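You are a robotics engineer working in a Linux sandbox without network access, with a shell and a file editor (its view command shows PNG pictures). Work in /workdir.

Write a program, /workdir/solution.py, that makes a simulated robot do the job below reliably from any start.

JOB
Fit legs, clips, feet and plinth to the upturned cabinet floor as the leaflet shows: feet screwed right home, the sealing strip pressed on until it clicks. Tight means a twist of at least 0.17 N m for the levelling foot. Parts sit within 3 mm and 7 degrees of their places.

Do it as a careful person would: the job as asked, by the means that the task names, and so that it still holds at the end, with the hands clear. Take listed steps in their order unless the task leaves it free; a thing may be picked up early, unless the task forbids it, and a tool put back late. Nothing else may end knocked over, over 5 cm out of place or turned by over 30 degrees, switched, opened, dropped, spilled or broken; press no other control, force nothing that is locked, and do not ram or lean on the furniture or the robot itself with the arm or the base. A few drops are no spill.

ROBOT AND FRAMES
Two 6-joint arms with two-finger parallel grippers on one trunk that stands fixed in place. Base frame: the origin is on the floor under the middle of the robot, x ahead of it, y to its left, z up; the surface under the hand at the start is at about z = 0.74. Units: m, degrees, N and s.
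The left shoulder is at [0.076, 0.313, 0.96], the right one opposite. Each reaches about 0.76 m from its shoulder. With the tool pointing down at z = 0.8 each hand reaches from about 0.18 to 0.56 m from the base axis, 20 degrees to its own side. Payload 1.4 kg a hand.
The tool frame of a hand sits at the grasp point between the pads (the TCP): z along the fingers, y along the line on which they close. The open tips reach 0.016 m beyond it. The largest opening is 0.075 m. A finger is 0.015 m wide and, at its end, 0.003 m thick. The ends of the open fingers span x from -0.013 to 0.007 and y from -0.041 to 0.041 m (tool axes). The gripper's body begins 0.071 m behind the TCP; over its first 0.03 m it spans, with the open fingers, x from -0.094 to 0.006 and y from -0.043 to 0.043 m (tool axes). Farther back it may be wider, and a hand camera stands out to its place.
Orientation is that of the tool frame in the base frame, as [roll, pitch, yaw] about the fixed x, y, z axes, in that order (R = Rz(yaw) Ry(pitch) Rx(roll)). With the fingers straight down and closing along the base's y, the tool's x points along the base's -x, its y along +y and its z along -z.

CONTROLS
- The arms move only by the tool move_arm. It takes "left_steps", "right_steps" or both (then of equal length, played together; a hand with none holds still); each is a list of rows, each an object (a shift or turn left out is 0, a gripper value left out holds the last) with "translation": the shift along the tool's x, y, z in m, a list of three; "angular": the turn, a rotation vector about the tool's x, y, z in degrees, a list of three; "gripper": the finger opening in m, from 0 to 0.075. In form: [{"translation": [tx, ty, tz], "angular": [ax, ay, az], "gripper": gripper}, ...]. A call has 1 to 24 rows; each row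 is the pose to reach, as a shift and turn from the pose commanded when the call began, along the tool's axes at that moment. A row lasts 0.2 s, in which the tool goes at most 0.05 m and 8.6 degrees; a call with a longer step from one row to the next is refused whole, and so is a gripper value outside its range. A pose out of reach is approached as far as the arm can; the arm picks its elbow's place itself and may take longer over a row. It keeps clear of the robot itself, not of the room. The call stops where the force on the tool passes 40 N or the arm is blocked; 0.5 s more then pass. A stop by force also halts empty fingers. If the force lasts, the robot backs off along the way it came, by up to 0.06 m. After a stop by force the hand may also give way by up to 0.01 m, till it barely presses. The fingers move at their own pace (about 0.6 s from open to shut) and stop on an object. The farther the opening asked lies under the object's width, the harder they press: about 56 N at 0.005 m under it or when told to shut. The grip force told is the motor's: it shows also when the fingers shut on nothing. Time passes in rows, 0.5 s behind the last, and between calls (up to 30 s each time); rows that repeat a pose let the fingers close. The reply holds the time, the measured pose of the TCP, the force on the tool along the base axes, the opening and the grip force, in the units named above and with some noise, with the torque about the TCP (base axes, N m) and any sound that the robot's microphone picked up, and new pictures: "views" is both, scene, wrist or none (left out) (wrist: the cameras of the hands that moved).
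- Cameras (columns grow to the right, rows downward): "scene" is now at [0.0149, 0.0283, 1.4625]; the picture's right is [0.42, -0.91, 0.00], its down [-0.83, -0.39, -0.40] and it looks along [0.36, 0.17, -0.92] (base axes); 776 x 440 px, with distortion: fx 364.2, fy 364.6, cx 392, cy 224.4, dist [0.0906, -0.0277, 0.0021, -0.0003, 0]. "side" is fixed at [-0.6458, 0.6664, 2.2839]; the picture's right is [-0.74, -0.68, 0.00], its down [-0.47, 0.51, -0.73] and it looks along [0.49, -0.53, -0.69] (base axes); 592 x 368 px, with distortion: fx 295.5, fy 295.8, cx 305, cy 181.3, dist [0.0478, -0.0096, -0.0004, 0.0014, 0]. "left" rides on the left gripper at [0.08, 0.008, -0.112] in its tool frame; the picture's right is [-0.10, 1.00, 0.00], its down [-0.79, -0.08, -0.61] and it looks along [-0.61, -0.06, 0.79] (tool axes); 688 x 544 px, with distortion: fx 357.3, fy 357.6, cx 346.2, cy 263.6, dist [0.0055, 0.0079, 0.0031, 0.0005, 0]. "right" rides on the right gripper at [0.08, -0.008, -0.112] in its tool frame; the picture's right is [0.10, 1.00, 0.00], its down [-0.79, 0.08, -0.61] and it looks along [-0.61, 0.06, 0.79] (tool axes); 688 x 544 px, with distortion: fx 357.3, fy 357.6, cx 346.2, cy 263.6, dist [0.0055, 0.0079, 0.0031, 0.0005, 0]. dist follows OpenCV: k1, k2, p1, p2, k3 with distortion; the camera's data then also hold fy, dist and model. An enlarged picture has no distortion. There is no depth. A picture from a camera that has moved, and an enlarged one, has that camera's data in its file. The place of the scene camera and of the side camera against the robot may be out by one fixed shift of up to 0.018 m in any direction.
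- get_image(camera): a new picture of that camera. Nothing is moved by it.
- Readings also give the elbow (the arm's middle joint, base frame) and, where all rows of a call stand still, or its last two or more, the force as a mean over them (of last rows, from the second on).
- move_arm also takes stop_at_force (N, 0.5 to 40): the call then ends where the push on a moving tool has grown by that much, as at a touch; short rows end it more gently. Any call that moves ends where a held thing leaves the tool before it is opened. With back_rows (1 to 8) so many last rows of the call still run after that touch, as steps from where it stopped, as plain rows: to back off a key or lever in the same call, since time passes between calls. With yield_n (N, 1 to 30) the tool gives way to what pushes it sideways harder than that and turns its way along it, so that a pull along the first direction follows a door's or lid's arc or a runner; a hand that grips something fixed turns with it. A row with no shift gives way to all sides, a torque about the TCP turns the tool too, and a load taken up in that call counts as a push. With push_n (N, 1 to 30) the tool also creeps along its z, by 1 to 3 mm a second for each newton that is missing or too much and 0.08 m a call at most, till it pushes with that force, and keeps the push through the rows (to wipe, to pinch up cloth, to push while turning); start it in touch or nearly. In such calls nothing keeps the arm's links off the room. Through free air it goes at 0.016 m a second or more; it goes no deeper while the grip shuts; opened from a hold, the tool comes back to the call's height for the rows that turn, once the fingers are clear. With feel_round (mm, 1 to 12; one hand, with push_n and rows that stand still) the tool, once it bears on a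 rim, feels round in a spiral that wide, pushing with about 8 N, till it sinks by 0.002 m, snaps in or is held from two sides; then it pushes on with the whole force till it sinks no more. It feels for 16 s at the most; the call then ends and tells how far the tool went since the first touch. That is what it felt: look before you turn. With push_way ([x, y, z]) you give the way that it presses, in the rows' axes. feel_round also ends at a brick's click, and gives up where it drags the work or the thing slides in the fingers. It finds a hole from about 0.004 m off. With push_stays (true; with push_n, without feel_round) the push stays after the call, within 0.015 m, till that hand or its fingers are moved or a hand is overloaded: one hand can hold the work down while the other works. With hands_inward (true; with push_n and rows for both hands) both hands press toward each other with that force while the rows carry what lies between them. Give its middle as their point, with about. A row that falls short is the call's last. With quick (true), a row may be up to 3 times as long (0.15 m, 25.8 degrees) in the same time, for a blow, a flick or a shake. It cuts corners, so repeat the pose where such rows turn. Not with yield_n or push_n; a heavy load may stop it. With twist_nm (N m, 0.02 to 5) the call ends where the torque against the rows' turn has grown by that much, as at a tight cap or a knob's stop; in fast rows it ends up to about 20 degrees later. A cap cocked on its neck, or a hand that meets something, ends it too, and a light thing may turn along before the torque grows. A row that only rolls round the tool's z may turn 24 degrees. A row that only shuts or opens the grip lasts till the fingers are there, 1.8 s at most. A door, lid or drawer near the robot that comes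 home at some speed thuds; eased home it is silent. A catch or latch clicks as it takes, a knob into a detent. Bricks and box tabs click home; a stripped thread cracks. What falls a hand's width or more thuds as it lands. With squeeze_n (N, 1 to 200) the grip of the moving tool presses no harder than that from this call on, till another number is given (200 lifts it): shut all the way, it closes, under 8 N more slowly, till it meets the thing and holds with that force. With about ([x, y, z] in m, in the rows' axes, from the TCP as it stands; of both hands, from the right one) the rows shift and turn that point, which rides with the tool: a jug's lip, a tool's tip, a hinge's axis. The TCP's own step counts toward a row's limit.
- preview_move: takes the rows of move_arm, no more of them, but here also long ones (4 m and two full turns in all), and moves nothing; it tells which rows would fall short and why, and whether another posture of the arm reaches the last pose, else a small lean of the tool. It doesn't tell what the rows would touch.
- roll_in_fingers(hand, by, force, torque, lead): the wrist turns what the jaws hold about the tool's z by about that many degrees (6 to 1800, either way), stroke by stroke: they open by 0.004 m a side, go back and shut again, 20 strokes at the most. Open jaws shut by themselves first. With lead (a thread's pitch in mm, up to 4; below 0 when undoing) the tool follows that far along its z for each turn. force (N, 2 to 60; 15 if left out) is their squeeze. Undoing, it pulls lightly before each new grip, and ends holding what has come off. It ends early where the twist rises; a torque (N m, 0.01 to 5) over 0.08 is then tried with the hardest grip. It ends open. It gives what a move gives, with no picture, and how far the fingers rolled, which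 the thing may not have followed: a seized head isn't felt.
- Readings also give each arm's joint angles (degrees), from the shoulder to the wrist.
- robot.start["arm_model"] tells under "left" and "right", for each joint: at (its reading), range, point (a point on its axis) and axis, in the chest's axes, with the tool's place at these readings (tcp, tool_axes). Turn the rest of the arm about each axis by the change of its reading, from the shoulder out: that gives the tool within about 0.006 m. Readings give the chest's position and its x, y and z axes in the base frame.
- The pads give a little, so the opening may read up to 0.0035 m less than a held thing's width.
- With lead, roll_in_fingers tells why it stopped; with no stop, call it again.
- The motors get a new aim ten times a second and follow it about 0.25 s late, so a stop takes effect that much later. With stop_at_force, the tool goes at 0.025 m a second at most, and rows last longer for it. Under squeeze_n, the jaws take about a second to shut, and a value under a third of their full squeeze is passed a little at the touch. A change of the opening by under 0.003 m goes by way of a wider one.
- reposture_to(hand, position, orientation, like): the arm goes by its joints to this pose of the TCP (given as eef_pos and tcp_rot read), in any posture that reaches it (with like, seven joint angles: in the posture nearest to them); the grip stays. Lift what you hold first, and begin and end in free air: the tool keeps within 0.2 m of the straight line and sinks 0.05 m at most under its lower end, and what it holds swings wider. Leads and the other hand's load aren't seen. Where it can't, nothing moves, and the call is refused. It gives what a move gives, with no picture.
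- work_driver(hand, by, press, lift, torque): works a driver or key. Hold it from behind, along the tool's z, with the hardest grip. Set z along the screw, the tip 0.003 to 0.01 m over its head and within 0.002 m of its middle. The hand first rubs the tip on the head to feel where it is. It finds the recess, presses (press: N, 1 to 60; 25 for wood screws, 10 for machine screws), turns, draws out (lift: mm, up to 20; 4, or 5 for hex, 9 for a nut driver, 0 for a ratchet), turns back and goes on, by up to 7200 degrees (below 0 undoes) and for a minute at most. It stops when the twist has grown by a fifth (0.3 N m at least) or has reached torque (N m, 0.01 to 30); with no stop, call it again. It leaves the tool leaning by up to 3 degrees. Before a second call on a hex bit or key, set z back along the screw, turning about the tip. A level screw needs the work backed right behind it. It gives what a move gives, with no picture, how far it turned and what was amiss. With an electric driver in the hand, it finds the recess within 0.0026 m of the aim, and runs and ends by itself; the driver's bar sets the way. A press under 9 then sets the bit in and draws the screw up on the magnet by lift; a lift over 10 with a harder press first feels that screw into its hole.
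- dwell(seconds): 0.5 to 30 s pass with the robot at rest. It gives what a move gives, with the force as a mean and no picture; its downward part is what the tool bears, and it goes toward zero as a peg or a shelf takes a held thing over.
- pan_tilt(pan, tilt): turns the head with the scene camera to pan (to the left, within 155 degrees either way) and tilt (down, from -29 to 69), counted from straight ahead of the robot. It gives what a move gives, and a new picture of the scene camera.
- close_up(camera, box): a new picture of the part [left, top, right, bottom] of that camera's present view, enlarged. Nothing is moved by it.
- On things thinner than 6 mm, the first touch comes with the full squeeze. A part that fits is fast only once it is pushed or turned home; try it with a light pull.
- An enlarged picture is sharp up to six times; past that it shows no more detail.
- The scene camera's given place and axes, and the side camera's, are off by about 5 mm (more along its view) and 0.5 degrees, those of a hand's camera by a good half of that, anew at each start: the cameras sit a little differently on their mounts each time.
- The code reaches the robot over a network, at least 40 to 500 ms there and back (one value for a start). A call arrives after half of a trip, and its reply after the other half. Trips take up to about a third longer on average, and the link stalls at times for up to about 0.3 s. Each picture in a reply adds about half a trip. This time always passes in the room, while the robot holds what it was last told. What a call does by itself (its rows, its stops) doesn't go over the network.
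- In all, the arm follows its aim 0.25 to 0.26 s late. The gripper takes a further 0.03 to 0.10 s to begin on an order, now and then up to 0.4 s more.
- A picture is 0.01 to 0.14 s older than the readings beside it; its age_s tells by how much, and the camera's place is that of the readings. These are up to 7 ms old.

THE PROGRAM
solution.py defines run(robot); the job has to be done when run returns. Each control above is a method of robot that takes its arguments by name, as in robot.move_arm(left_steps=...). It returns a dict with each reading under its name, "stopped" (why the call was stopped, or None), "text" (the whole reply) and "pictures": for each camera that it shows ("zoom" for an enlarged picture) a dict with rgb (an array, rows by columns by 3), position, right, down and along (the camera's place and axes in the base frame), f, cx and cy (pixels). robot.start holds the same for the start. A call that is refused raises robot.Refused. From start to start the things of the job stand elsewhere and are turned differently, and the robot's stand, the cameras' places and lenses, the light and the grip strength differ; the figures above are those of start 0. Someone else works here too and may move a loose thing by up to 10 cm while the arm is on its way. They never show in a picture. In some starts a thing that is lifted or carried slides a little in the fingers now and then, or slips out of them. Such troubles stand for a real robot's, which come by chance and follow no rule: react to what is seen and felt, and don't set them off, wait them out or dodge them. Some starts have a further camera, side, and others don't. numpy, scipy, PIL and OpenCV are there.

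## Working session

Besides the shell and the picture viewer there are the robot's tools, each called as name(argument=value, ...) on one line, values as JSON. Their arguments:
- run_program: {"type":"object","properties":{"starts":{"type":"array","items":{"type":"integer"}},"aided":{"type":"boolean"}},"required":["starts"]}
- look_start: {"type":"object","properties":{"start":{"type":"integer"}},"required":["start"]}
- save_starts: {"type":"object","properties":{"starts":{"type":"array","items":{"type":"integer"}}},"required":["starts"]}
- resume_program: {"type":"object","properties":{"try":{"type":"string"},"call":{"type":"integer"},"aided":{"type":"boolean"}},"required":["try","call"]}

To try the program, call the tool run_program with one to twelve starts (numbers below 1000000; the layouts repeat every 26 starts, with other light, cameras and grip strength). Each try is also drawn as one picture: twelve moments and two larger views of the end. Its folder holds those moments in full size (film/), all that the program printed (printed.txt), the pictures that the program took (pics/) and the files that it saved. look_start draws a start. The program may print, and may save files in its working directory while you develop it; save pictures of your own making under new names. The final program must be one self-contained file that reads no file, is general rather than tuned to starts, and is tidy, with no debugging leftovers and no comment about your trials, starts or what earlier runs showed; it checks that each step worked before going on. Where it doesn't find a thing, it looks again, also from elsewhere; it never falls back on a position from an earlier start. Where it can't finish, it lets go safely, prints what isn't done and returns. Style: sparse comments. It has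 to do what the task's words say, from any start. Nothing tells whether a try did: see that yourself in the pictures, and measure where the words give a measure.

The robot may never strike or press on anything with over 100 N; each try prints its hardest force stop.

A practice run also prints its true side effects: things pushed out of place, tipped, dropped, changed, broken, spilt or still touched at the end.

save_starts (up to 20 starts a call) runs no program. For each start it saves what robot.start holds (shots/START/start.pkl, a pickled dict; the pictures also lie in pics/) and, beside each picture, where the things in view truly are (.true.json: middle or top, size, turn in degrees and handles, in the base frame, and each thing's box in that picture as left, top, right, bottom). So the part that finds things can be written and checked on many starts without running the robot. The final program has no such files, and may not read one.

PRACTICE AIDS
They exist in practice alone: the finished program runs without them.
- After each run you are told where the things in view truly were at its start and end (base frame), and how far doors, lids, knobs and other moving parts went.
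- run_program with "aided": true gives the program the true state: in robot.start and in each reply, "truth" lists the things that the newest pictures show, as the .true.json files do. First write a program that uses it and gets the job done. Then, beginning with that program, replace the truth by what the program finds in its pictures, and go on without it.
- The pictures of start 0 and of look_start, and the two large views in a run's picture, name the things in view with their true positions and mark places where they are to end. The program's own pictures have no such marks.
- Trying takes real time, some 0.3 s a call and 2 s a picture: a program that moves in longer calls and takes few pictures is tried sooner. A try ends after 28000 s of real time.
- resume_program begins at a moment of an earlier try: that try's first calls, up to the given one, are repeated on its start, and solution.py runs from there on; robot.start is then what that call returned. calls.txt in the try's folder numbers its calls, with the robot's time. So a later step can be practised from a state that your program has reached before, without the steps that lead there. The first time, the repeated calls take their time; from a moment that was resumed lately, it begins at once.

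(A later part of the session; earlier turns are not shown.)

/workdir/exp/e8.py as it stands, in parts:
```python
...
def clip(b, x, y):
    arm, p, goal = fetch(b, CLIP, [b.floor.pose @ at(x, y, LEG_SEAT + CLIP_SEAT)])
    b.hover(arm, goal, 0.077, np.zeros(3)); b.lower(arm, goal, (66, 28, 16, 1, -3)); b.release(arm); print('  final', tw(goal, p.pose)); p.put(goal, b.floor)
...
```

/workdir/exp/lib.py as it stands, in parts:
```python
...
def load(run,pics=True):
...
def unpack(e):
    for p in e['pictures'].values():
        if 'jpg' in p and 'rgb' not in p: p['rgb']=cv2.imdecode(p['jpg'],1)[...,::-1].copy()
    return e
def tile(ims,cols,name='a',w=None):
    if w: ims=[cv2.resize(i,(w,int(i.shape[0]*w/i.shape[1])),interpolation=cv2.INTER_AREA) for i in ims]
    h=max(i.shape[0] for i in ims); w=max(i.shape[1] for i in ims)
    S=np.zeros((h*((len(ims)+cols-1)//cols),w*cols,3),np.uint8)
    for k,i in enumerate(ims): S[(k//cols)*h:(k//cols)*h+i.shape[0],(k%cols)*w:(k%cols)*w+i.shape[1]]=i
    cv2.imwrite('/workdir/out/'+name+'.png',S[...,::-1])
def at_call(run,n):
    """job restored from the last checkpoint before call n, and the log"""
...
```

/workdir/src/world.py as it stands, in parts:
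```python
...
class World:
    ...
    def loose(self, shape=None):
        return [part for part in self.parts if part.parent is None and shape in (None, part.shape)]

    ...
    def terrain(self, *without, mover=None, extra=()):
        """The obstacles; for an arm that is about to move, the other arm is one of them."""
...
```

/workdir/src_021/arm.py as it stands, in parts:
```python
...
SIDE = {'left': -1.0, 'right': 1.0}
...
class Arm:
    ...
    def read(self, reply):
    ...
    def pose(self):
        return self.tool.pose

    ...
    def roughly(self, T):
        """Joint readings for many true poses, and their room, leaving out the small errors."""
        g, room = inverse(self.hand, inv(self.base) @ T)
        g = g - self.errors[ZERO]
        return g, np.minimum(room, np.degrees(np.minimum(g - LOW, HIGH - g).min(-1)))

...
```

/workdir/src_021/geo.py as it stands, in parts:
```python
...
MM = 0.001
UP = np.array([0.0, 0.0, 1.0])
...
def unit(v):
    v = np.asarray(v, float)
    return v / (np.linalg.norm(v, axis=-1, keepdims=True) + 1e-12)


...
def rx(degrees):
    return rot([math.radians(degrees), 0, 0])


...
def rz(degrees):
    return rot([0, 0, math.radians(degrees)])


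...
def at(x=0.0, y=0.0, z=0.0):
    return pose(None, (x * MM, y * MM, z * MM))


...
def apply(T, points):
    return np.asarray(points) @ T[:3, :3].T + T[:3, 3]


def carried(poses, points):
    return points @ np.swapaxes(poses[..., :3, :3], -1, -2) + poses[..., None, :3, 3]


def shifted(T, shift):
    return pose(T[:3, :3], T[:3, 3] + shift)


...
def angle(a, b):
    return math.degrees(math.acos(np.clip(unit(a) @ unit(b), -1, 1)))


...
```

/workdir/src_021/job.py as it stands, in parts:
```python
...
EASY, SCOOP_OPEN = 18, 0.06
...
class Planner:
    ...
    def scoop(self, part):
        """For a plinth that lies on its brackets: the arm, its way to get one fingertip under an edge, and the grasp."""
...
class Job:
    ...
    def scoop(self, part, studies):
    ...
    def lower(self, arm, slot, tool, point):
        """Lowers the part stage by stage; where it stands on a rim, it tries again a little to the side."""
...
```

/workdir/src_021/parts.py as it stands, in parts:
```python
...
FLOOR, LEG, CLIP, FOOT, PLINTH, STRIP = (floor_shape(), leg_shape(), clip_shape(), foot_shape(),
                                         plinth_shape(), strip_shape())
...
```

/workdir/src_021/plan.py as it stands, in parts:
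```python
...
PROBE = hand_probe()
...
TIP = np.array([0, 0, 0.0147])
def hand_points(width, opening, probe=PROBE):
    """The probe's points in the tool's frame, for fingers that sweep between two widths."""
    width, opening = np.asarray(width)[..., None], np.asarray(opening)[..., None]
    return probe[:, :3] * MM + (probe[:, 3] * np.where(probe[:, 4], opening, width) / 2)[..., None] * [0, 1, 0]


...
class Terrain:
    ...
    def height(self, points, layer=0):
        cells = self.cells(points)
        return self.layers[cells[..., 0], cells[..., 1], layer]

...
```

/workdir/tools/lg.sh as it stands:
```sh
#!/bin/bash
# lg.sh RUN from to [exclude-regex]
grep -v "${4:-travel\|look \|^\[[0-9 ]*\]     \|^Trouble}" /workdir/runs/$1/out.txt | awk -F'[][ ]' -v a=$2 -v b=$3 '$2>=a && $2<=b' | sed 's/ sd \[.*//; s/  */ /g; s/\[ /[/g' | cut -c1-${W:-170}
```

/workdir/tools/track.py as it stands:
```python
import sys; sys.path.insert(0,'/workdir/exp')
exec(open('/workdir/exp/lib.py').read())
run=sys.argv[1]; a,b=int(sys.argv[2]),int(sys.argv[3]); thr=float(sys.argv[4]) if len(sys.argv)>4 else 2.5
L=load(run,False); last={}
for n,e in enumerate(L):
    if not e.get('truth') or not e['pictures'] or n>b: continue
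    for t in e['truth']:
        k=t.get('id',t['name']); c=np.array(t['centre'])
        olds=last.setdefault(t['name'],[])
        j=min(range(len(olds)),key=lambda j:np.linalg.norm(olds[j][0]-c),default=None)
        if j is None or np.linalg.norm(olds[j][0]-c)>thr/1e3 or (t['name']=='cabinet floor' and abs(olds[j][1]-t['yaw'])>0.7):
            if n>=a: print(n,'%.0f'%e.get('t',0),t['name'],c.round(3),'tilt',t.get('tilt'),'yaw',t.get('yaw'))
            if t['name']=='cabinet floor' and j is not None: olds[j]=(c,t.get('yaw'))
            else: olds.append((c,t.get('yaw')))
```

run_program(starts=[5,15,25,2,6,20], aided=true)

```text
start 5: the program ran to its end; ended at 123 s after 41 calls; force stops 0; side effects: pl plinth is still touched; picture: runs/023_start5/film.png
truly, at the start (base frame, m): cabinet floor middle [0.444, 0.198, 0.759], turned -91.0 degrees; cabinet leg middle [0.622, 0.498, 0.787], turned -55.0 degrees; plinth clip middle [0.357, 0.481, 0.762], turned -65.0 degrees; cabinet leg middle [0.54, -0.015, 0.801], turned -90.0 degrees; plinth clip middle [0.354, -0.033, 0.762], turned -34.0 degrees; cabinet leg middle [0.465, 0.371, 0.756], turned -84.0 degrees; cabinet leg middle [0.445, -0.015, 0.801], turned -90.0 degrees; plinth middle [0.405, 0.744, 0.754], turned -10.0 degrees; levelling foot middle [0.54, 0.476, 0.767], turned 68.0 degrees; levelling foot middle [0.577, -0.113, 0.767], turned 115.0 degrees; levelling foot middle [0.238, 0.526, 0.762], turned -137.0 degrees; levelling foot middle [0.477, -0.111, 0.767], turned 103.0 degrees; sealing strip middle [0.432, -0.222, 0.759], turned 174.0 degrees; parts board middle [0.425, 0.52, 0.756], turned -90.0 degrees; parts board middle [0.425, -0.1, 0.755], turned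 -90.0 degrees
truly, at the end (base frame, m): cabinet floor middle [0.444, 0.198, 0.759], turned -91.0 degrees; cabinet leg middle [0.625, 0.499, 0.787], turned -58.0 degrees; plinth clip middle [0.377, 0.513, 0.762], turned -64.0 degrees; cabinet leg middle [0.54, -0.015, 0.801], turned -90.0 degrees; plinth clip middle [0.354, -0.033, 0.762], turned -34.0 degrees; cabinet leg middle [0.465, 0.371, 0.756], turned -84.0 degrees; cabinet leg middle [0.445, -0.015, 0.801], turned -90.0 degrees; plinth middle [0.302, 0.203, 0.877], turned 89.0 degrees; levelling foot middle [0.56, 0.511, 0.767], turned 69.0 degrees; levelling foot middle [0.577, -0.113, 0.767], turned 115.0 degrees; levelling foot middle [0.238, 0.526, 0.762], turned -137.0 degrees; levelling foot middle [0.477, -0.111, 0.767], turned 103.0 degrees; sealing strip middle [0.432, -0.222, 0.759], turned 174.0 degrees; parts board middle [0.425, -0.1, 0.755], turned -90.0 degrees; parts board middle [0.444, 0.554, 0.756], turned -89.0 degrees; leaflet middle [0.708, 0.207, 0.873], turned -91.0 degrees
<run_path>.Enough
[41 122] END cpu 33 mem 285

start 15: the program ran to its end; ended at 155 s after 69 calls; force stops 0; side effects: pl plinth is still touched; picture: runs/023_start15/film.png
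truly, at the start (base frame, m): cabinet floor middle [0.439, 0.095, 0.759], turned -174.0 degrees; cabinet leg middle [0.585, 0.31, 0.799], turned -136.0 degrees; plinth clip middle [0.313, 0.388, 0.762], turned -46.0 degrees; cabinet leg middle [0.668, -0.128, 0.756], turned 89.0 degrees; plinth clip middle [0.369, -0.205, 0.762], turned -87.0 degrees; cabinet leg middle [0.461, 0.249, 0.767], turned 76.0 degrees; cabinet leg middle [0.395, -0.14, 0.799], turned -108.0 degrees; plinth middle [0.412, 0.615, 0.754], turned 5.0 degrees; levelling foot middle [0.607, 0.47, 0.762], turned 100.0 degrees; levelling foot middle [0.619, -0.192, 0.762], turned 136.0 degrees; levelling foot middle [0.485, 0.316, 0.767], turned 0.0 degrees; levelling foot middle [0.509, -0.202, 0.767], turned -35.0 degrees; sealing strip middle [0.414, -0.389, 0.747], turned -5.0 degrees; parts board middle [0.422, -0.211, 0.755], turned -91.0 degrees; parts board middle [0.425, 0.42, 0.756], turned -90.0 degrees
truly, at the end (base frame, m): cabinet floor middle [0.439, 0.095, 0.759], turned -174.0 degrees; cabinet leg middle [0.545, 0.27, 0.756], turned 31.0 degrees; plinth clip middle [0.317, 0.399, 0.762], turned -45.0 degrees; cabinet leg middle [0.668, -0.128, 0.756], turned 89.0 degrees; plinth clip middle [0.369, -0.205, 0.762], turned -87.0 degrees; cabinet leg middle [0.461, 0.249, 0.767], turned 76.0 degrees; cabinet leg middle [0.395, -0.14, 0.799], turned -108.0 degrees; plinth middle [0.416, 0.233, 0.868], turned -173.0 degrees; levelling foot middle [0.607, 0.47, 0.762], turned 100.0 degrees; levelling foot middle [0.619, -0.192, 0.762], turned 136.0 degrees; levelling foot middle [0.489, 0.327, 0.767], turned 1.0 degrees; levelling foot middle [0.509, -0.202, 0.767], turned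 -35.0 degrees; sealing strip middle [0.414, -0.389, 0.747], turned -5.0 degrees; parts board middle [0.428, 0.432, 0.756], turned -90.0 degrees; leaflet middle [0.729, 0.11, 0.873], turned -90.0 degrees
[29 80] TROUBLE the fingers did not shut on the plinth as they should 
<run_path>.Enough
[69 155] END cpu 37 mem 282

start 25: the program ran to its end; ended at 223 s after 97 calls; force stops 0; side effects: pl plinth is still touched; picture: runs/023_start25/film.png
truly, at the start (base frame, m): cabinet floor middle [0.509, 0.255, 0.759], turned -92.0 degrees; cabinet leg middle [0.66, 0.41, 0.765], turned -163.0 degrees; plinth clip middle [0.337, 0.495, 0.762], turned 16.0 degrees; cabinet leg middle [0.578, 0.038, 0.801], turned -91.0 degrees; plinth clip middle [0.267, 0.044, 0.75], turned 90.0 degrees; cabinet leg middle [0.4, 0.426, 0.759], turned -77.0 degrees; cabinet leg middle [0.391, 0.013, 0.799], turned -104.0 degrees; plinth middle [0.492, 0.774, 0.754], turned 1.0 degrees; levelling foot middle [0.626, 0.546, 0.767], turned -85.0 degrees; levelling foot middle [0.625, -0.097, 0.767], turned -42.0 degrees; levelling foot middle [0.362, 0.608, 0.767], turned -3.0 degrees; levelling foot middle [0.523, -0.207, 0.755], turned -32.0 degrees; sealing strip middle [0.415, -0.112, 0.759], turned 176.0 degrees; parts board middle [0.462, -0.046, 0.755], turned -91.0 degrees; parts board middle [0.485, 0.574, 0.756], turned -89.0 degrees
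truly, at the end (base frame, m): cabinet floor middle [0.509, 0.255, 0.759], turned -92.0 degrees; cabinet leg middle [0.659, 0.411, 0.764], turned -167.0 degrees; plinth clip middle [0.342, 0.506, 0.762], turned 16.0 degrees; cabinet leg middle [0.578, 0.038, 0.801], turned -91.0 degrees; plinth clip middle [0.267, 0.044, 0.75], turned 90.0 degrees; cabinet leg middle [0.4, 0.433, 0.756], turned -86.0 degrees; cabinet leg middle [0.391, 0.013, 0.799], turned -104.0 degrees; plinth middle [0.364, 0.252, 0.869], turned -92.0 degrees; levelling foot middle [0.632, 0.554, 0.767], turned -86.0 degrees; levelling foot middle [0.625, -0.097, 0.767], turned -42.0 degrees; levelling foot middle [0.369, 0.619, 0.767], turned -4.0 degrees; sealing strip middle [0.415, -0.112, 0.759], turned 176.0 degrees; parts board middle [0.462, -0.046, 0.755], turned -91.0 degrees; parts board middle [0.492, 0.584, 0.756], turned -90.0 degrees; leaflet middle [0.773, 0.221, 0.873], turned -88.0 degrees
[35 108] TROUBLE the fingers did not shut on the plinth as they should 
[56 144] TROUBLE the fingers did not shut on the plinth as they should 
<run_path>.Enough
[97 223] END cpu 48 mem 351

start 2: the program ran to its end; ended at 220 s after 80 calls; force stops 0; side effects: pl plinth is still touched; picture: runs/023_start2/film.png
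truly, at the start (base frame, m): cabinet floor middle [0.395, 0.26, 0.759], turned -90.0 degrees; cabinet leg middle [0.431, 0.436, 0.76], turned -89.0 degrees; plinth clip middle [0.223, 0.555, 0.762], turned -100.0 degrees; cabinet leg middle [0.442, -0.023, 0.768], turned -95.0 degrees; plinth clip middle [0.211, 0.084, 0.759], turned -26.0 degrees; cabinet leg middle [0.334, 0.608, 0.799], turned -151.0 degrees; cabinet leg middle [0.332, 0.068, 0.799], turned -153.0 degrees; plinth middle [0.415, 0.786, 0.754], turned 163.0 degrees; levelling foot middle [0.456, 0.596, 0.767], turned 142.0 degrees; levelling foot middle [0.284, -0.078, 0.767], turned 103.0 degrees; levelling foot middle [0.262, 0.621, 0.767], turned 85.0 degrees; levelling foot middle [0.461, -0.194, 0.761], turned -81.0 degrees; sealing strip middle [0.375, -0.135, 0.759], turned 0.0 degrees; parts board middle [0.375, -0.05, 0.755], turned -90.0 degrees; parts board middle [0.377, 0.583, 0.756], turned -96.0 degrees
truly, at the end (base frame, m): cabinet floor middle [0.395, 0.26, 0.759], turned -90.0 degrees; cabinet leg middle [0.431, 0.436, 0.76], turned -89.0 degrees; plinth clip middle [0.223, 0.555, 0.762], turned -100.0 degrees; cabinet leg middle [0.442, -0.023, 0.768], turned -95.0 degrees; plinth clip middle [0.211, 0.084, 0.759], turned -26.0 degrees; cabinet leg middle [0.334, 0.608, 0.799], turned -151.0 degrees; cabinet leg middle [0.332, 0.068, 0.799], turned -153.0 degrees; plinth middle [0.254, 0.252, 0.872], turned -90.0 degrees; levelling foot middle [0.456, 0.596, 0.767], turned 142.0 degrees; levelling foot middle [0.284, -0.078, 0.767], turned 103.0 degrees; levelling foot middle [0.262, 0.621, 0.767], turned 85.0 degrees; levelling foot middle [0.461, -0.194, 0.761],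 turned -81.0 degrees; sealing strip middle [0.375, -0.135, 0.759], turned 0.0 degrees; parts board middle [0.375, -0.05, 0.755], turned -90.0 degrees; parts board middle [0.377, 0.583, 0.756], turned -96.0 degrees; leaflet middle [0.679, 0.26, 0.873], turned -90.0 degrees
[30 98] TROUBLE the fingers did not shut on the plinth as they should 
[42 132] TROUBLE the plinth is not where it was 
<run_path>.Enough
[80 220] END cpu 72 mem 366

start 6: the program ran to its end; ended at 279 s after 119 calls; force stops 0; side effects: pl plinth is still touched; picture: runs/023_start6/film.png
truly, at the start (base frame, m): cabinet floor middle [0.446, 0.241, 0.759], turned -89.0 degrees; cabinet leg middle [0.602, 0.477, 0.787], turned 179.0 degrees; plinth clip middle [0.304, 0.522, 0.762], turned -48.0 degrees; cabinet leg middle [0.503, -0.033, 0.8], turned -107.0 degrees; plinth clip middle [0.289, -0.085, 0.762], turned -174.0 degrees; cabinet leg middle [0.396, 0.447, 0.799], turned 44.0 degrees; cabinet leg middle [0.442, -0.005, 0.801], turned -87.0 degrees; plinth middle [0.47, 0.746, 0.754], turned 173.0 degrees; levelling foot middle [0.518, 0.582, 0.767], turned 120.0 degrees; levelling foot middle [0.405, -0.071, 0.767], turned -2.0 degrees; levelling foot middle [0.398, 0.536, 0.767], turned -128.0 degrees; levelling foot middle [0.377, 0.021, 0.767], turned 21.0 degrees; sealing strip middle [0.413, -0.209, 0.759], turned -175.0 degrees; parts board middle [0.427, -0.091, 0.755], turned -87.0 degrees; parts board middle [0.426, 0.542, 0.756], turned -91.0 degrees
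truly, at the end (base frame, m): cabinet floor middle [0.446, 0.241, 0.759], turned -89.0 degrees; cabinet leg middle [0.602, 0.477, 0.787], turned 179.0 degrees; plinth clip middle [0.304, 0.522, 0.762], turned -48.0 degrees; cabinet leg middle [0.504, -0.035, 0.8], turned -107.0 degrees; plinth clip middle [0.289, -0.085, 0.762], turned -174.0 degrees; cabinet leg middle [0.396, 0.447, 0.799], turned 44.0 degrees; cabinet leg middle [0.442, -0.005, 0.801], turned -87.0 degrees; plinth middle [0.306, 0.239, 0.875], turned -88.0 degrees; levelling foot middle [0.518, 0.582, 0.767], turned 120.0 degrees; levelling foot middle [0.405, -0.071, 0.767], turned -2.0 degrees; levelling foot middle [0.398, 0.536, 0.767], turned -128.0 degrees; levelling foot middle [0.377, 0.021, 0.767], turned 21.0 degrees; sealing strip middle [0.413, -0.209, 0.759], turned -175.0 degrees; parts board middle [0.426, 0.542, 0.756], turned -91.0 degrees; parts board middle [0.427, -0.091, 0.755], turned -87.0 degrees; leaflet middle [0.723, 0.141, 0.873], turned -90.0 degrees
[45 126] TROUBLE the plinth is not seen in the hand 
[91 223] TROUBLE the left hand does not see the plinth 
<run_path>.Enough
[119 279] END cpu 50 mem 298

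start 20: the program ran to its end; ended at 90 s after 31 calls; force stops 0; side effects: pl plinth is still touched; picture: runs/023_start20/film.png
truly, at the start (base frame, m): cabinet floor middle [0.395, 0.21, 0.759], turned -90.0 degrees; cabinet leg middle [0.485, 0.418, 0.801], turned -92.0 degrees; plinth clip middle [0.252, 0.493, 0.762], turned 67.0 degrees; cabinet leg middle [0.524, -0.013, 0.799], turned -113.0 degrees; plinth clip middle [0.258, -0.096, 0.762], turned 100.0 degrees; cabinet leg middle [0.447, 0.421, 0.799], turned 3.0 degrees; cabinet leg middle [0.332, 0.017, 0.799], turned 146.0 degrees; plinth middle [0.38, 0.57, 0.802], turned 2.0 degrees; levelling foot middle [0.512, 0.496, 0.767], turned 90.0 degrees; levelling foot middle [0.241, -0.007, 0.767], turned 132.0 degrees; levelling foot middle [0.205, 0.286, 0.755], turned -64.0 degrees; levelling foot middle [0.333, -0.078, 0.767], turned 113.0 degrees; sealing strip middle [0.373, -0.227, 0.758], turned 36.0 degrees; parts board middle [0.363, -0.098, 0.755], turned -88.0 degrees; leaflet middle [0.676, 0.235, 0.873], turned -92.0 degrees; parts board middle [0.372, 0.506, 0.756], turned -92.0 degrees
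truly, at the end (base frame, m): cabinet floor middle [0.395, 0.21, 0.759], turned -90.0 degrees; cabinet leg middle [0.485, 0.418, 0.801], turned -92.0 degrees; plinth clip middle [0.252, 0.493, 0.762], turned 67.0 degrees; cabinet leg middle [0.524, -0.013, 0.799], turned -113.0 degrees; plinth clip middle [0.258, -0.096, 0.762], turned 100.0 degrees; cabinet leg middle [0.447, 0.421, 0.799], turned 3.0 degrees; cabinet leg middle [0.332, 0.017, 0.799], turned 146.0 degrees; plinth middle [0.25, 0.214, 0.877], turned -90.0 degrees; levelling foot middle [0.512, 0.496, 0.767], turned 90.0 degrees; levelling foot middle [0.241, -0.007, 0.767], turned 132.0 degrees; levelling foot middle [0.205, 0.286, 0.755], turned -64.0 degrees; levelling foot middle [0.333, -0.078, 0.767], turned 113.0 degrees; sealing strip middle [0.373, -0.227, 0.758], turned 36.0 degrees; parts board middle [0.372, 0.506, 0.756], turned -92.0 degrees; parts board middle [0.363, -0.098, 0.755], turned -88.0 degrees; leaflet middle [0.676, 0.235, 0.873], turned -92.0 degrees
<run_path>.Enough
[31 89] END cpu 25 mem 257
```

```bash
cd /workdir; for s in 5 15 25; do echo == $s; W=150 tools/lg.sh 023_start$s 19 200 "look \|^\[[0-9 ]*\]     \|^Trouble\|REPORT\|overview\|close up\|refit" | cut -c1-130| head -24;  python3 tools/track.py 023_start$s 19 60 4 | grep -v "clip\|foot" | head -12; done
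```

```text
== 5
[20 52] FETCH plinth [0.41 0.74 0.75] left cost inf truth: d [-2. -0. -0.] tilt 90/90
[20 52] travel left [0.25 0.73 0.92] 1 cut 0.0
[21 73] examine plinth q 1.76 ev 0.76 moved [-4.89 -0.05 -4.17] 0 deg truth: d [3. -0. 4.] tilt 90/90
[21 73] travel left [0.33 0.71 0.89] 1 cut 0.0
[22 77] examine plinth q 1.42 ev 0.41 moved [1.09 1.83 -1.99] 1 deg truth: d [2. -2. 6.] tilt 90/90
[22 77] travel left [0.38 0.59 0.87] 1 cut 0.0
[24 84] examine plinth q 1.15 ev 0.86 moved [2.86 -4.28 9.51] 1 deg truth: d [-1. 2. -4.] tilt 90/89
[24 84] travel left [0.42 0.68 0.83] 2 cut 0.0
[25 88] examine plinth q 1.27 ev 0.54 moved [-1.92 3.25 -7.13] 0 deg truth: d [1. -1. 3.] tilt 90/89
[32 98] under [-0.73 -1.08 -1.4 -3.04 1.34 -0.18] [-3.8 -6.4 8.9]
[33 100] shut 16.5 57.2 [1.7 -1.4 3.5]
[35 103] DELIVER plinth left [('insert', inf), ('set_down', inf), ('hand_over', 17.3)]
[35 103] travel left [0.34 0.12 1.03] 2 cut 0.0
[38 111] DELIVER plinth left [('insert', 2.1)]
[38 111] travel left [0.3 0.21 0.93] 1 cut 0.0
[41 122] READY truth: d [0. 1. -2.] tilt 178/178
[41 122] END cpu 33 mem 285
34 103 plinth [0.4  0.74 0.8 ] tilt 120 yaw -10.0
34 103 parts board [0.44 0.55 0.76] tilt 0 yaw -89.0
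37 111 plinth [0.35 0.08 0.99] tilt 104 yaw -90.0
40 122 plinth [0.3  0.2  0.88] tilt 179 yaw 89.0
== 15
[19 63] examine plinth q 1.38 ev 0.80 moved [0.23 0.01 -3.42] 1 deg truth: d [4. -2. 3.] tilt 90/89
[19 63] travel left [0.52 0.52 0.88] 1 cut 0.0
[20 66] examine plinth q 1.44 ev 0.87 moved [-1.5 -2.58 4.37] 1 deg truth: d [5. 0. -1.] tilt 90/90
[20 66] travel left [0.39 0.54 0.83] 1 cut 0.0
[21 70] examine plinth q 1.62 ev 0.39 moved [-1.48 -0.16 -0.25] 1 deg truth: d [7. 0. -1.] tilt 90/90
[28 79] under [-2.14 -0.61 -2.09 -7.85 6.16 -4.65] [-3.3 -11.6 20.2]
[29 80] shut 0.0 39.5 [0.3 -1.1 0.8]
[29 80] TROUBLE the fingers did not shut on the plinth as they should <- advance:2651 advance:2165 fetch:2182 scoop:2255
[33 86] travel left [0.12 0.58 1. ] 1 cut 0.0
[39 89] there clip [0.3 0.38 0.76] -0.10 1631
[39 89] FETCH plinth [0.4 0.61 0.75] left cost inf truth: d [5. 0. -1.] tilt 90/90
[39 89] travel left [0.35 0.44 0.88] 1 cut 0.0
[40 97] examine plinth q 1.93 ev 0.93 moved [-2.87 33.18 0.4 ] 1 deg truth: d [5. 1. -1.] tilt 90/90
[40 97] travel left [0.45 0.52 0.91] 1 cut 0.0
[41 101] examine plinth q 1.94 ev 0.95 moved [-0.15 -0.29 0.3 ] 0 deg truth: d [5. 1. -2.] tilt 90/90
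[41 101] travel left [0.4 0.58 0.83] 1 cut 0.0
[42 105] examine plinth q 1.84 ev 0.51 moved [-0.13 0.07 -0.18] 0 deg truth: d [6. 1. -1.] tilt 90/90
[49 114] under [-1.18 0.19 -0.72 -1.01 1.14 1.62] [-0.9 -1.4 3.5]
[50 116] shut 17.4 51.0 [-0.7 -0.9 5.8]
[52 119] DELIVER plinth left [('insert', inf), ('set_down', inf), ('hand_over', 22.7)]
[52 119] travel left [0.42 0.05 1.03] 2 cut 0.0
[55 128] travel right [0.38 -0.09 1.05] 1 cut 0.0
[60 137] reach [0.32 0.08 0.22 0.66 -0.45 1.2 ] [-0.8 -0.2 -0.8]
[61 138] shut 15.9 of 16.0 50.7 [-2.7 -0.4 -0.3]
35 0 cabinet leg [0.59 0.32 0.8 ] tilt 0 yaw -136.0
35 0 plinth [0.41 0.65 0.75] tilt 90 yaw 4.0
35 0 parts board [0.43 0.43 0.76] tilt 0 yaw -90.0
51 119 plinth [0.41 0.65 0.8 ] tilt 126 yaw 3.0
54 128 cabinet leg [0.55 0.27 0.76] tilt 94 yaw 31.0
54 128 plinth [0.43 0.01 1.  ] tilt 98 yaw -155.0
== 25
[19 65] travel right [0.44 -0.3 0.94] 1 cut 0.0
[20 68] travel right [0.27 -0.34 1. ] 1 cut 0.0
[21 72] travel left [0.23 0.74 0.93] 1 cut 0.0
[22 74] travel left [0.34 0.54 0.96] 1 cut 0.0
[23 77] travel left [0.12 0.58 1. ] 1 cut 0.0
[24 80] FETCH plinth [0.5 0.78 0.75] left cost inf truth: d [0. -0. -0.] tilt 90/90
[24 80] travel left [0.45 0.66 0.91] 1 cut 0.0
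[25 88] examine plinth q 1.81 ev 0.81 moved [0.14 0.24 0.17] 0 deg truth: d [-0. -0. -1.] tilt 90/90
[25 88] travel left [0.42 0.58 0.88] 1 cut 0.0
[26 92] examine plinth q 1.58 ev 0.82 moved [1.24 0.76 -1.91] 0 deg truth: d [-1. -1. 1.] tilt 90/90
[26 92] travel left [0.49 0.71 0.83] 1 cut 0.0
[27 96] examine plinth q 1.42 ev 0.50 moved [-0.11 0.03 -0.08] 0 deg truth: d [-1. -1. 1.] tilt 90/90
[34 106] under [-1.08 -0.48 -0.9 -5.97 5.27 -6.83] [-3.9 -9.7 11.9]
[35 108] shut 0.0 38.4 [0.9 -0.5 -0.3]
[35 108] TROUBLE the fingers did not shut on the plinth as they should <- advance:2651 advance:2165 fetch:2182 scoop:2255
[39 114] travel left [0.12 0.58 1. ] 1 cut 0.0
[45 118] there clip [0.34 0.5 0.76] 0.23 1994
[45 118] FETCH plinth [0.5 0.78 0.75] left cost inf truth: d [1. -1. 1.] tilt 90/90
[45 118] travel left [0.42 0.67 0.85] 1 cut 0.0
[46 125] examine plinth q 1.86 ev 0.88 moved [-0.46 24.45 0.84] 6 deg truth: d [1. -1. 1.] tilt 90/91
[46 125] travel left [0.42 0.72 0.94] 1 cut 0.0
[47 129] examine plinth q 1.84 ev 0.92 moved [0.23 -0.8 1. ] 1 deg truth: d [1. 0. -0.] tilt 90/91
[47 129] travel left [0.49 0.74 0.83] 1 cut 0.0
[48 133] examine plinth q 1.59 ev 0.64 moved [4.25 2.19 -4.14] 180 deg truth: d [-4. -2. 4.] tilt 90/90
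41 0 cabinet leg [0.4  0.43 0.76] tilt 94 yaw -86.0
41 0 plinth [0.49 0.8  0.75] tilt 90 yaw -4.0
46 125 parts board [0.49 0.58 0.76] tilt 0 yaw -89.0
```

```bash
cd /workdir; ls runs/023_start5/d*; cat > /tmp/s.py <<'E'
exec(open('/workdir/exp/lib.py').read())
for run,n in (('023_start5',25),('023_start15',21),('023_start25',27)):
    job,L,r=at_call(run,n); w=job.world; part=w.loose(PLINTH)[0]; ter=w.terrain(part); arm=w.arms['left']
    H=hand_points(SCOOP_OPEN,SCOOP_OPEN); back=PROBE[:,2]<0
    print(run,'chosen',end=' '); a,path,g=job.planner.scoop(part); print(g[:3,3]*1e3, 'dip %.0f'%(90-angle(path[3][:3,2],-UP)))
    edge=0 if g[2,3]<0.05 else 100
    for dip in range(27,52,4):
        row=[]
        for flip in (0,180):
          for x in range(-75,76,15):
            way, corner = unit((50 - edge) * part.pose[:3, 2] * [1, 1, 0]), apply(part.pose, np.array([x, 0, edge]) * MM)
            R, low = np.stack([np.cross(UP, way), UP, way], 1) @ rx(dip), terrain_low if 0 else ter.height(corner + 0.012 * way) + 0.0046
            under = np.clip(corner[2] - low, 0.005, 0.01) / math.tan(math.radians(dip))
            T = pose(R, [*(corner + under * way)[:2], low]) @ pose(None, [0, SCOOP_OPEN / 2, 0] - TIP) @ pose(rz(flip))
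            pts=carried(np.array([T,shifted(T,-0.006*way),shifted(T,-0.005*way)@at(z=-30)]),H[back])
            c=(pts[...,2]-ter.height(pts,4)).min()
            row.append('%3.0f'%(c*1e3) if arm.roughly(T)[1]>3 else '  .')
          row.append('|')
        print(dip,' '.join(row))
E
python3 /tmp/s.py
```

```text
runs/023_start5/d001_c21_examine.jpg
runs/023_start5/d002_c22_examine.jpg
runs/023_start5/d003_c24_examine.jpg
runs/023_start5/d004_c25_examine.jpg
runs/023_start5/d005_c35_refit.jpg
runs/023_start5/d006_c35_refit.jpg
runs/023_start5/d007_c38_refit.jpg
runs/023_start5/d008_c38_refit.jpg
runs/023_start5/d009_c38_refit.jpg
runs/023_start5/d010_c38_refit.jpg
runs/023_start5/d011_c38_refit.jpg
runs/023_start5/d012_c38_refit.jpg
runs/023_start5/d013_c38_refit.jpg
runs/023_start5/d014_c38_refit.jpg
runs/023_start5/d015_c38_refit.jpg
runs/023_start5/d016_c38_refit.jpg
runs/023_start5/d017_c38_refit.jpg
runs/023_start5/d018_c38_refit.jpg
runs/023_start5/d019_c38_refit.jpg
runs/023_start5/d020_c38_refit.jpg
runs/023_start5/d021_c38_refit.jpg
runs/023_start5/d022_c38_refit.jpg
runs/023_start5/d023_c41_refit.jpg
runs/023_start5/d024_c41_refit.jpg
runs/023_start5/d025_c41_refit.jpg
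runs/023_start5/d026_c41_refit.jpg
runs/023_start5/d027_c41_refit.jpg
runs/023_start5/d028_c41_refit.jpg
runs/023_start5/d029_c41_refit.jpg
runs/023_start5/d030_c41_refit.jpg
runs/023_start5/d031_c41_refit.jpg
runs/023_start5/d032_c41_refit.jpg
runs/023_start5/d033_c41_refit.jpg
runs/023_start5/d034_c41_refit.jpg
runs/023_start5/d035_c41_refit.jpg
runs/023_start5/d036_c41_refit.jpg
runs/023_start5/d037_c41_refit.jpg
runs/023_start5/d038_c41_refit.jpg
023_start5 chosen [15.   -8.    2.71] dip 27
27 -15 -15 -15 -15 -15 -15  -3  -3 -15 -15 -15 |   5   5  -3 -15 -15 -15 -15 -15 -15  -3 -15 |
31  -9  -9  -9  -9  -9  -9   2   2  -9 -11 -11 |   9   9   2  -9  -9  -9  -9  -9  -9   2   . |
35  -3  -3  -3  -3  -3  -3   8   8  -3  -7  -7 |  11  11   8  -3  -3  -3  -3  -3   .   .   . |
39   3   3   3   2   2   2  11  11   2  -4  -4 |  12  12  12   3   2   2   2   .   .   .   . |
43   9   9   9   9   9   6  13  13   6   0   0 |  13  13  13   9   9   9   .   .   .   .   . |
47  14  14  14  14  14  14  14  14  10   4   4 |  14  14  14  14  14   .   .   .   .   .   . |
51  15  15  15  15  15  15  15  15  15   7   7 |  15  15  15  15  15   .   .   .   .   .   . |
023_start15 chosen [-15.  -8.   0.] dip 33
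27 -18 -18 -18 -18  -3 -15 -15 -15 -15 -15 -17 |   .   .   .   .   .   .   .   .   .   .   . |
31 -15 -15 -15 -15  -3  -9 -11 -15 -15 -15 -15 |   .   .   .   .   .   .   .   .   .   .   . |
35 -12 -12 -12 -12  -2  -3  -7 -12 -12 -12 -12 |   .   .   .   .   .   .   .   .   .   .   . |
39  -9  -9  -9  -9  -1  -1  -4  -9  -9  -9  -9 |   .   .   .   .   .   .   .   .   .   .   . |
43  -6  -6  -6  -6   1   1   0  -6  -6  -6  -6 |   .   .   .   .   .   .   .   .   .   .   . |
47  -4  -4  -4  -4   2   2   2  -4  -4  -4  -4 |   .   .   .   .   .   .   .   .   .   .   . |
51  -1  -1  -1  -1   3   3   3  -1  -1  -1  -1 |   .   .   .   .   .   .   .   .   .   .   . |
023_start25 chosen [-15.    -8.     0.28] dip 33
27 -18 -18 -15  -3 -15 -15 -15   .   .   .   . |   .   .   .   .   .   .   .   .   .   .   . |
31 -15 -15 -11   2  -9  -9   .   .   .   .   . |   .   .   .   .   .   .   .   .   .   .   . |
35 -12 -12 -12   4  -3  -3   .   .   .   .   . |   .   .   .   .   .   .   .   .   .   .   . |
39  -9  -9  -9  -1   3   .   .   .   .   .   . |   .   .   .   .   .   .   .   .   .   .   . |
43  -6  -6  -6   1   1   .   .   .   .   .   . |   .   .   .   .   .   .   .   .   .   .   . |
47  -4  -4  -4   2   .   .   .   .   .   .   . |   .   .   .   .   .   .   .   .   .   .   . |
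51  -1  -1  -1   .   .   .   .   .   .   .   . |   .   .   .   .   .   .   .   .   .   .   . |
```

```bash
cd /workdir; cat > tools/ft.py <<'E'
exec(open('/workdir/exp/lib.py').read())
L=load(sys.argv[1],False); h=sys.argv[4] if len(sys.argv)>4 else None
for n in range(int(sys.argv[2]),int(sys.argv[3])+1):
    e=L[n]
    for k in SIDE:
        if k+'_steps' in e['kw'] and h in (None,k): print(n,k[0],len(e['kw'][k+'_steps']),(np.array(e[k+'_eef_pos'])*1e3).round(0),np.array(e[k+'_ft_force']),'M',np.array(e[k+'_moment']),'w %.1f'%(e[k+'_width']*1e3),e['stopped'] or '', 'HEARD' if 'heard' in e['text'].lower() else '')
E
python3 tools/ft.py 023_start5 25 34; python3 tools/ft.py 023_start15 21 29; python3 tools/ft.py 023_start25 27 35; python3 - <<'E'
exec(open('/workdir/exp/lib.py').read())
ims=[]
for run,ns in (('023_start5',(25,34)),('023_start15',(21,)),('023_start25',(27,))):
    L=load(run,False)
    for n in ns: ims.append(unpack(L[n])['pictures']['left']['rgb'])
tile(ims,4,w=420)
E
```

```text
25 l 14 [405. 685. 838.] [ 0.6 -0.5  1.1] M [0.   0.04 0.01] w 60.1  
26 l 4 [403. 679. 797.] [-2.8 -3.   3.5] M [-0.32 -0.13 -0.42] w 60.1  
27 l 2 [404. 683. 798.] [-2.5 -3.1  3.8] M [-0.29 -0.2  -0.33] w 60.1  
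28 l 2 [408. 688. 798.] [-3.6 -3.9  5.6] M [-0.48 -0.22 -0.51] w 59.7  
29 l 2 [409. 691. 797.] [-3.9 -6.1  7.9] M [-0.7  -0.4  -0.61] w 59.7  
30 l 2 [410. 695. 794.] [-3.6 -5.   7. ] M [-0.57 -0.44 -0.55] w 59.7  
31 l 5 [410. 707. 787.] [-3.5 -5.7  7.9] M [-0.53 -0.47 -0.63] w 59.7  
32 l 4 [412. 714. 786.] [-3.8 -6.4  8.9] M [-0.62 -0.59 -0.67] w 59.7  
33 l 2 [408. 717. 788.] [ 1.7 -1.4  3.5] M [ 0.42 -0.12  0.02] w 16.5  
34 l 11 [403. 708. 840.] [ 0.7  0.  -4.6] M [-0.14 -0.02  0.05] w 15.8  
21 l 13 [403. 552. 834.] [ 1.4  0.6 -0.2] M [-0.03  0.02 -0.02] w 60.0  
22 l 4 [400. 553. 795.] [ 0.1 -0.4  0.3] M [0.02 0.02 0.  ] w 60.0  
23 l 2 [400. 555. 792.] [-1.3 -1.   1.2] M [-0.01 -0.01 -0.02] w 60.0  
24 l 2 [400. 561. 792.] [ 0.1 -0.6  1.2] M [0.02 0.   0.  ] w 60.0  
25 l 2 [400. 562. 791.] [-3.5 -4.4 11.7] M [-0.73 -0.73 -0.55] w 59.4  
26 l 2 [402. 569. 789.] [-1.7 -1.5  4.5] M [-0.23 -0.23 -0.12] w 59.4  
27 l 5 [404. 579. 786.] [ -4.1 -12.3  20.7] M [-1.48 -1.38 -0.92] w 58.8  
28 l 4 [406. 586. 785.] [ -3.3 -11.6  20.2] M [-1.46 -1.3  -0.83] w 58.8  
29 l 2 [398. 586. 774.] [ 0.3 -1.1  0.8] M [ 0.    0.   -0.01] w 0.0  
27 l 13 [480. 699. 842.] [-1.7 -1.2 -0.5] M [ 0.03 -0.02  0.03] w 60.1  
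28 l 4 [477. 697. 801.] [-0.7  0.7  0.8] M [0.02 0.05 0.02] w 60.1  
29 l 2 [479. 700. 800.] [0.5 0.5 0.6] M [0.05 0.   0.03] w 60.1  
30 l 2 [479. 704. 796.] [-0.6  0.1  0.8] M [-0.01  0.02  0.05] w 60.1  
31 l 2 [479. 708. 795.] [-2.9 -0.3  2.3] M [-0.1  -0.07 -0.01] w 60.1  
32 l 2 [481. 713. 793.] [-1.9 -1.8  2.4] M [-0.08 -0.11 -0.02] w 59.7  
33 l 5 [483. 720. 791.] [-5.9 -9.9 11.6] M [-0.95 -0.76 -0.69] w 59.7  
34 l 4 [484. 726. 790.] [-3.9 -9.7 11.9] M [-0.88 -0.74 -0.43] w 59.7  
35 l 2 [476. 726. 779.] [ 0.9 -0.5 -0.3] M [0.04 0.03 0.03] w 0.0  
```

View /workdir/out/a.png

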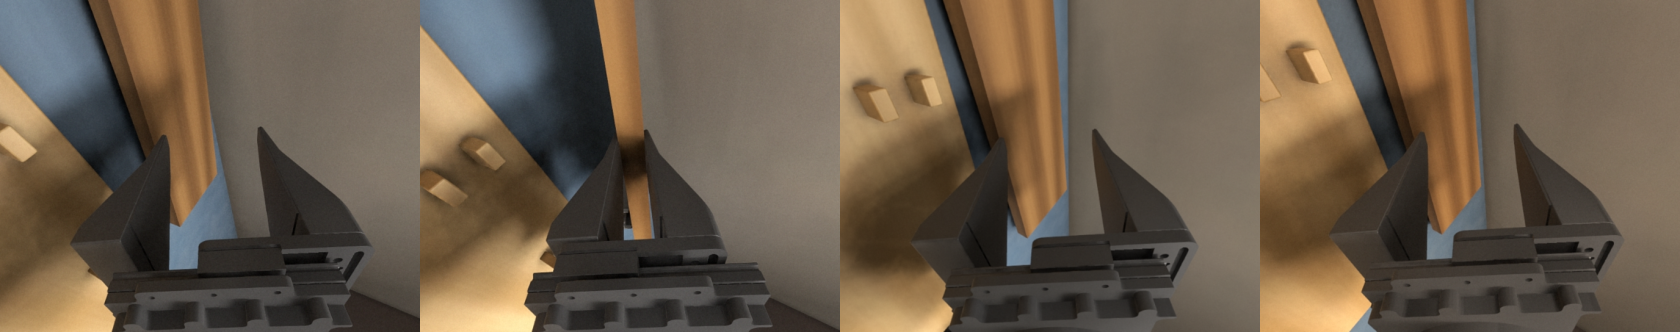

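```bash
cd /workdir; for s in 2 6; do echo == $s; W=170 tools/lg.sh 023_start$s 19 200 "look \|^\[[0-9 ]*\]     \|^Trouble\|REPORT\|overview\|close up\|refit\|travel" | sed 's/<-.*//; s/truth: //' | cut -c1-140;  python3 tools/track.py 023_start$s 19 120 4 | grep -v "clip\|foot" | head -22; done
```

```text
== 2
[20 51] FETCH plinth [0.43 0.79 0.75] left cost 37.0 d [-2. 2. -1.] tilt 90/90
[21 76] examine plinth q 1.81 ev 0.88 moved [-5.02 -0.23 -2.29] 1 deg d [3. 2. 1.] tilt 90/91
[22 80] examine plinth q 1.47 ev 0.88 moved [-1.77 1.29 3.96] 1 deg d [4. 1. -3.] tilt 90/90
[23 83] examine plinth q 1.24 ev 0.83 moved [3.63 -4.69 1.15] 2 deg d [1. 5. -4.] tilt 90/91
[23 83] plan left cost 38.3 grasp [105. 20.86 23.52] w 29/45 tilt in part 110 world 19 take 1.4
[24 90] examine plinth q 1.43 ev 0.83 moved [2.06 2.67 -2.99] 2 deg d [-1. 3. -1.] tilt 90/91
[29 97] at [0.09 -0.39 -0.11 -3.03 0.3 -4.46] [-0.3 0.4 -0.1]
[30 98] shut 0.0 of 29.2 42.4 [-1.2 -2. 1.3]
[30 98] TROUBLE the fingers did not shut on the plinth as they should 
[39 106] FETCH plinth [0.43 0.79 0.75] left cost 40.7 d [1. 4. -1.] tilt 90/91
[40 115] examine plinth q 1.87 ev 0.90 moved [-2.07 1.01 -2. ] 0 deg d [4. 3. 1.] tilt 90/91
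[41 122] examine plinth q 1.54 ev 0.89 moved [1.25 2.25 -0.98] 3 deg d [3. -2. 2.] tilt 90/88
[41 122] plan left cost 39.8 grasp [105. 21.4 44.87] w 29/47 tilt in part 114 world 26 take 5.0
[42 132] examine plinth q 1.00 ev -1.00 moved [3.2 -3.43 4.77] 2 deg d [-1. 1. -3.] tilt 90/91
[42 132] TROUBLE the plinth is not where it was 
[50 137] FETCH plinth [0.43 0.8 0.75] left cost 51.2 d [-0. -0. 0.] tilt 90/90
[51 148] examine plinth q 1.84 ev 0.86 moved [-2.81 -0.81 2.36] 1 deg d [2. 1. -2.] tilt 90/90
[52 154] examine plinth q 1.59 ev 0.92 moved [3.14 0.15 -2.07] 0 deg d [-1. 0. -0.] tilt 90/90
[52 154] plan left cost 48.1 grasp [105. 20.97 19.66] w 29/35 tilt in part 112 world 23 take 10.8
[53 163] examine plinth q 1.56 ev 0.84 moved [-0.5 -0.22 -0.06] 1 deg d [-0. 1. 0.] tilt 90/89
[58 170] at [-0.05 0.24 0.17 1.09 -0.42 -0.55] [1.1 0. 0.4]
[59 172] shut 28.5 of 29.2 55.2 [-1.8 -3.5 -0.3]
[61 174] DELIVER plinth left [('insert', inf), ('set_down', inf), ('hand_over', 19.7)]
[70 196] reach [0.24 0.38 0.19 -0.79 -0.75 -0.74] [1.3 0. -0.2]
[71 198] shut 15.9 of 16.0 54.8 [2.4 -1.2 0.6]
[77 211] DELIVER plinth right [('insert', 8.1)]
[80 220] READY d [-0. -1. 1.] tilt 2/2
[80 220] END cpu 72 mem 366
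60 174 plinth [0.41 0.78 0.79] tilt 93 yaw 162.0
64 187 plinth [ 0.41 -0.01  1.01] tilt 89 yaw 172.0
76 211 plinth [ 0.41 -0.01  0.99] tilt 87 yaw 129.0
79 220 plinth [0.25 0.25 0.87] tilt 2 yaw -90.0
== 6
[19 53] FETCH plinth [0.47 0.75 0.75] left cost 36.7 d [-0. -1. -0.] tilt 90/90
[20 71] examine plinth q 1.81 ev 0.86 moved [-0.87 -1.18 1.16] 1 deg d [1. -0. -2.] tilt 90/90
[21 75] examine plinth q 1.79 ev 0.85 moved [0.09 0.44 0.14] 0 deg d [1. -1. -2.] tilt 90/90
[21 75] plan left cost 35.7 grasp [105. 22.14 26.52] w 29/47 tilt in part 103 world 13 take 1.4
[22 82] examine plinth q 1.56 ev 0.72 moved [0.07 -0.38 0.06] 0 deg d [1. -0. -2.] tilt 90/90
[27 90] at [-0.07 0.21 0.08 1.21 -0.03 0.62] [0.6 1. -0.3]
[28 92] shut 28.7 of 29.2 58.4 [-0.7 -0.1 0.3]
[30 94] DELIVER plinth left [('insert', inf), ('set_down', inf), ('hand_over', 29.6)]
[38 114] reach [-0.06 0.26 0.1 1.24 -0.76 1. ] [-1.2 -0.6 -2.3]
[39 115] shut 15.8 of 16.0 57.8 [-0.2 -0.5 0.1]
[45 126] TROUBLE the plinth is not seen in the hand 
[53 134] DELIVER plinth right [('insert', inf), ('set_down', 24.0), ('hand_over', 30.2)]
[60 149] FETCH plinth [0.44 -0.13 0.8 ] left cost 10.1 d [2. -1. 0.] tilt 0/0
[62 158] examine plinth q 1.66 ev 0.74 moved [0.73 -1.04 0.23] 1 deg d [1. 1. -0.] tilt 0/0
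[62 158] plan left cost 10.1 grasp [-45. -8. 86.] w 16/28 tilt in part 30 world 30 take 5.6
[64 169] examine plinth q 1.54 ev 0.79 moved [0.15 -0.42 -0.88] 0 deg d [0. 2. 1.] tilt 0/1
[69 176] at [-0.18 -0.05 -0.04 2.29 0.67 -2.14] [-0.4 0.6 0. ]
[70 177] shut 15.8 of 16.0 57.7 [0.7 -2.1 5.8]
[72 180] DELIVER plinth left [('insert', inf), ('set_down', inf), ('hand_over', 18.5)]
[80 198] reach [-0.05 0.12 0.27 0.21 -0.11 -0.79] [2.4 1.3 0.2]
[81 200] shut 15.8 of 16.0 58.0 [2. -1.4 -0.9]
[87 211] DELIVER plinth right [('insert', inf), ('set_down', inf), ('hand_over', 11.3)]
[91 223] TROUBLE the left hand does not see the plinth 
[102 238] DELIVER plinth right [('insert', inf), ('set_down', inf), ('hand_over', 11.0)]
[110 260] reach [0.18 -0.13 -0.21 -0.78 0.83 -0.05] [-1.1 0.4 0.6]
[111 261] shut 15.8 of 16.0 58.0 [-1.9 1.9 0.1]
[116 269] DELIVER plinth left [('insert', 1.3)]
[119 279] READY d [-0. -0. 1.] tilt 1/1
[119 279] END cpu 50 mem 298
22 82 left door holder [0.41 0.6  0.41] tilt 90 yaw 90.0
29 94 plinth [0.46 0.74 0.79] tilt 92 yaw 171.0
32 104 plinth [ 0.42 -0.    1.01] tilt 60 yaw 9.0
44 126 plinth [ 0.43 -0.    1.  ] tilt 59 yaw 9.0
49 0 plinth [ 0.36 -0.34  0.98] tilt 1 yaw -10.0
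54 140 plinth [ 0.44 -0.13  0.84] tilt 2 yaw 9.0
60 149 plinth [ 0.44 -0.14  0.8 ] tilt 0 yaw 9.0
71 180 plinth [ 0.43 -0.14  0.83] tilt 3 yaw 8.0
74 188 plinth [0.35 0.08 0.98] tilt 92 yaw 34.0
86 211 plinth [0.35 0.08 0.97] tilt 95 yaw 30.0
88 215 plinth [ 0.43 -0.01  1.  ] tilt 80 yaw 36.0
98 0 plinth [ 0.36 -0.35  0.97] tilt 150 yaw -9.0
103 246 plinth [0.36 0.07 0.98] tilt 86 yaw 35.0
115 269 plinth [0.36 0.07 0.98] tilt 85 yaw 43.0
118 279 plinth [0.31 0.24 0.88] tilt 1 yaw -88.0
```

```bash
cd /workdir; ls runs/023_start2/d*c42* runs/023_start6/d*c4[45]* runs/023_start6/d*c91* | tr '\n' ' '; W=150 tools/lg.sh 023_start6 44 45 "zzz" | head -24;  W=150 tools/lg.sh 023_start6 91 91 "zzz"| head -5; python3 - <<'E'
exec(open('/workdir/exp/lib.py').read())
fs=sorted(glob.glob('runs/023_start2/d*c42*'))[:1]+sorted(glob.glob('runs/023_start6/d*c45*'))[:2]+sorted(glob.glob('runs/023_start6/d*c91*'))[:1]
tile([cv2.imread(f)[...,::-1] for f in fs],4,w=440)
E
```

```text
runs/023_start2/d007_c42_examine.jpg runs/023_start6/d023_c45_refit.jpg runs/023_start6/d024_c45_refit.jpg runs/023_start6/d025_c45_refit.jpg runs/023_start6/d026_c45_refit.jpg runs/023_start6/d027_c45_refit.jpg runs/023_start6/d028_c45_refit.jpg runs/023_start6/d029_c45_refit.jpg runs/023_start6/d030_c45_refit.jpg runs/023_start6/d031_c45_refit.jpg runs/023_start6/d032_c45_refit.jpg runs/023_start6/d033_c45_refit.jpg runs/023_start6/d034_c45_refit.jpg runs/023_start6/d035_c45_refit.jpg runs/023_start6/d036_c45_refit.jpg runs/023_start6/d037_c45_refit.jpg runs/023_start6/d038_c45_refit.jpg runs/023_start6/d108_c91_refit.jpg [44 126] look right sup 0.94 88 floor 0.93 57 cam [-0.15 0.01 -0.06 0.08 0.78 0.78] floor [-0.01 0.02 -0.04]
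[45 126] close up 1.00 193 [-0.04 -0. 0.04 0.21 -0.9 2.07]
[45 126] refit plinth 0.26 129 score -58 [-0.42 -2.18 -0.16 6.69 -0.5 2.34]
[45 126] refit plinth 0.41 129 score -25 [0.3 -0.9 0.04 3.63 0.96 0.71]
[45 126] refit plinth 0.32 134 score -38 [-0.42 -0.71 -0.07 -1.46 0.47 -0.58]
[45 126] refit plinth 0.28 68 score -56 [5.07 -7.42 -3.03 12.56 10.33 -4.2 ]
[45 126] refit plinth 0.32 69 score -30 [-5.21 -3.76 4.35 0.08 1.87 -0.21]
[45 126] refit plinth 0.42 132 score 3 [-0.25 -0.64 0.1 9.11 0.12 11.71]
[45 126] refit plinth 0.15 131 score -84 [-0.1 15.41 0.12 -28.83 0.38 9.43]
[45 126] refit plinth 0.08 134 score -110 [3.64 27. 1.71 -56.49 7.91 18.16]
[45 126] TROUBLE the plinth is not seen in the hand <- advance:2651 advance:2159 deliver:2284 hand_over:2332 check_load:1875
[91 223] look left sup 0.89 9 floor 0.00 0 cam [0.02 0.08 0.4 1. -0.09 -0.25] floor [0. 0. 0.]
[91 223] look left sup 1.00 9 floor 0.00 0 cam [0.02 0.08 0.4 1. -0.09 -0.25] floor [0. 0. 0.]
[91 223] look left sup 1.00 9 floor 0.00 0 cam [0.02 0.08 0.4 1. -0.09 -0.25] floor [0. 0. 0.]
[91 223] refit plinth 0.42 33 score 1 [-0.94 0.17 0.17 -1.5 0.86 1.02]
[91 223] TROUBLE the left hand does not see the plinth <- advance:2651 advance:2159 deliver:2284 hand_over:2322
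```

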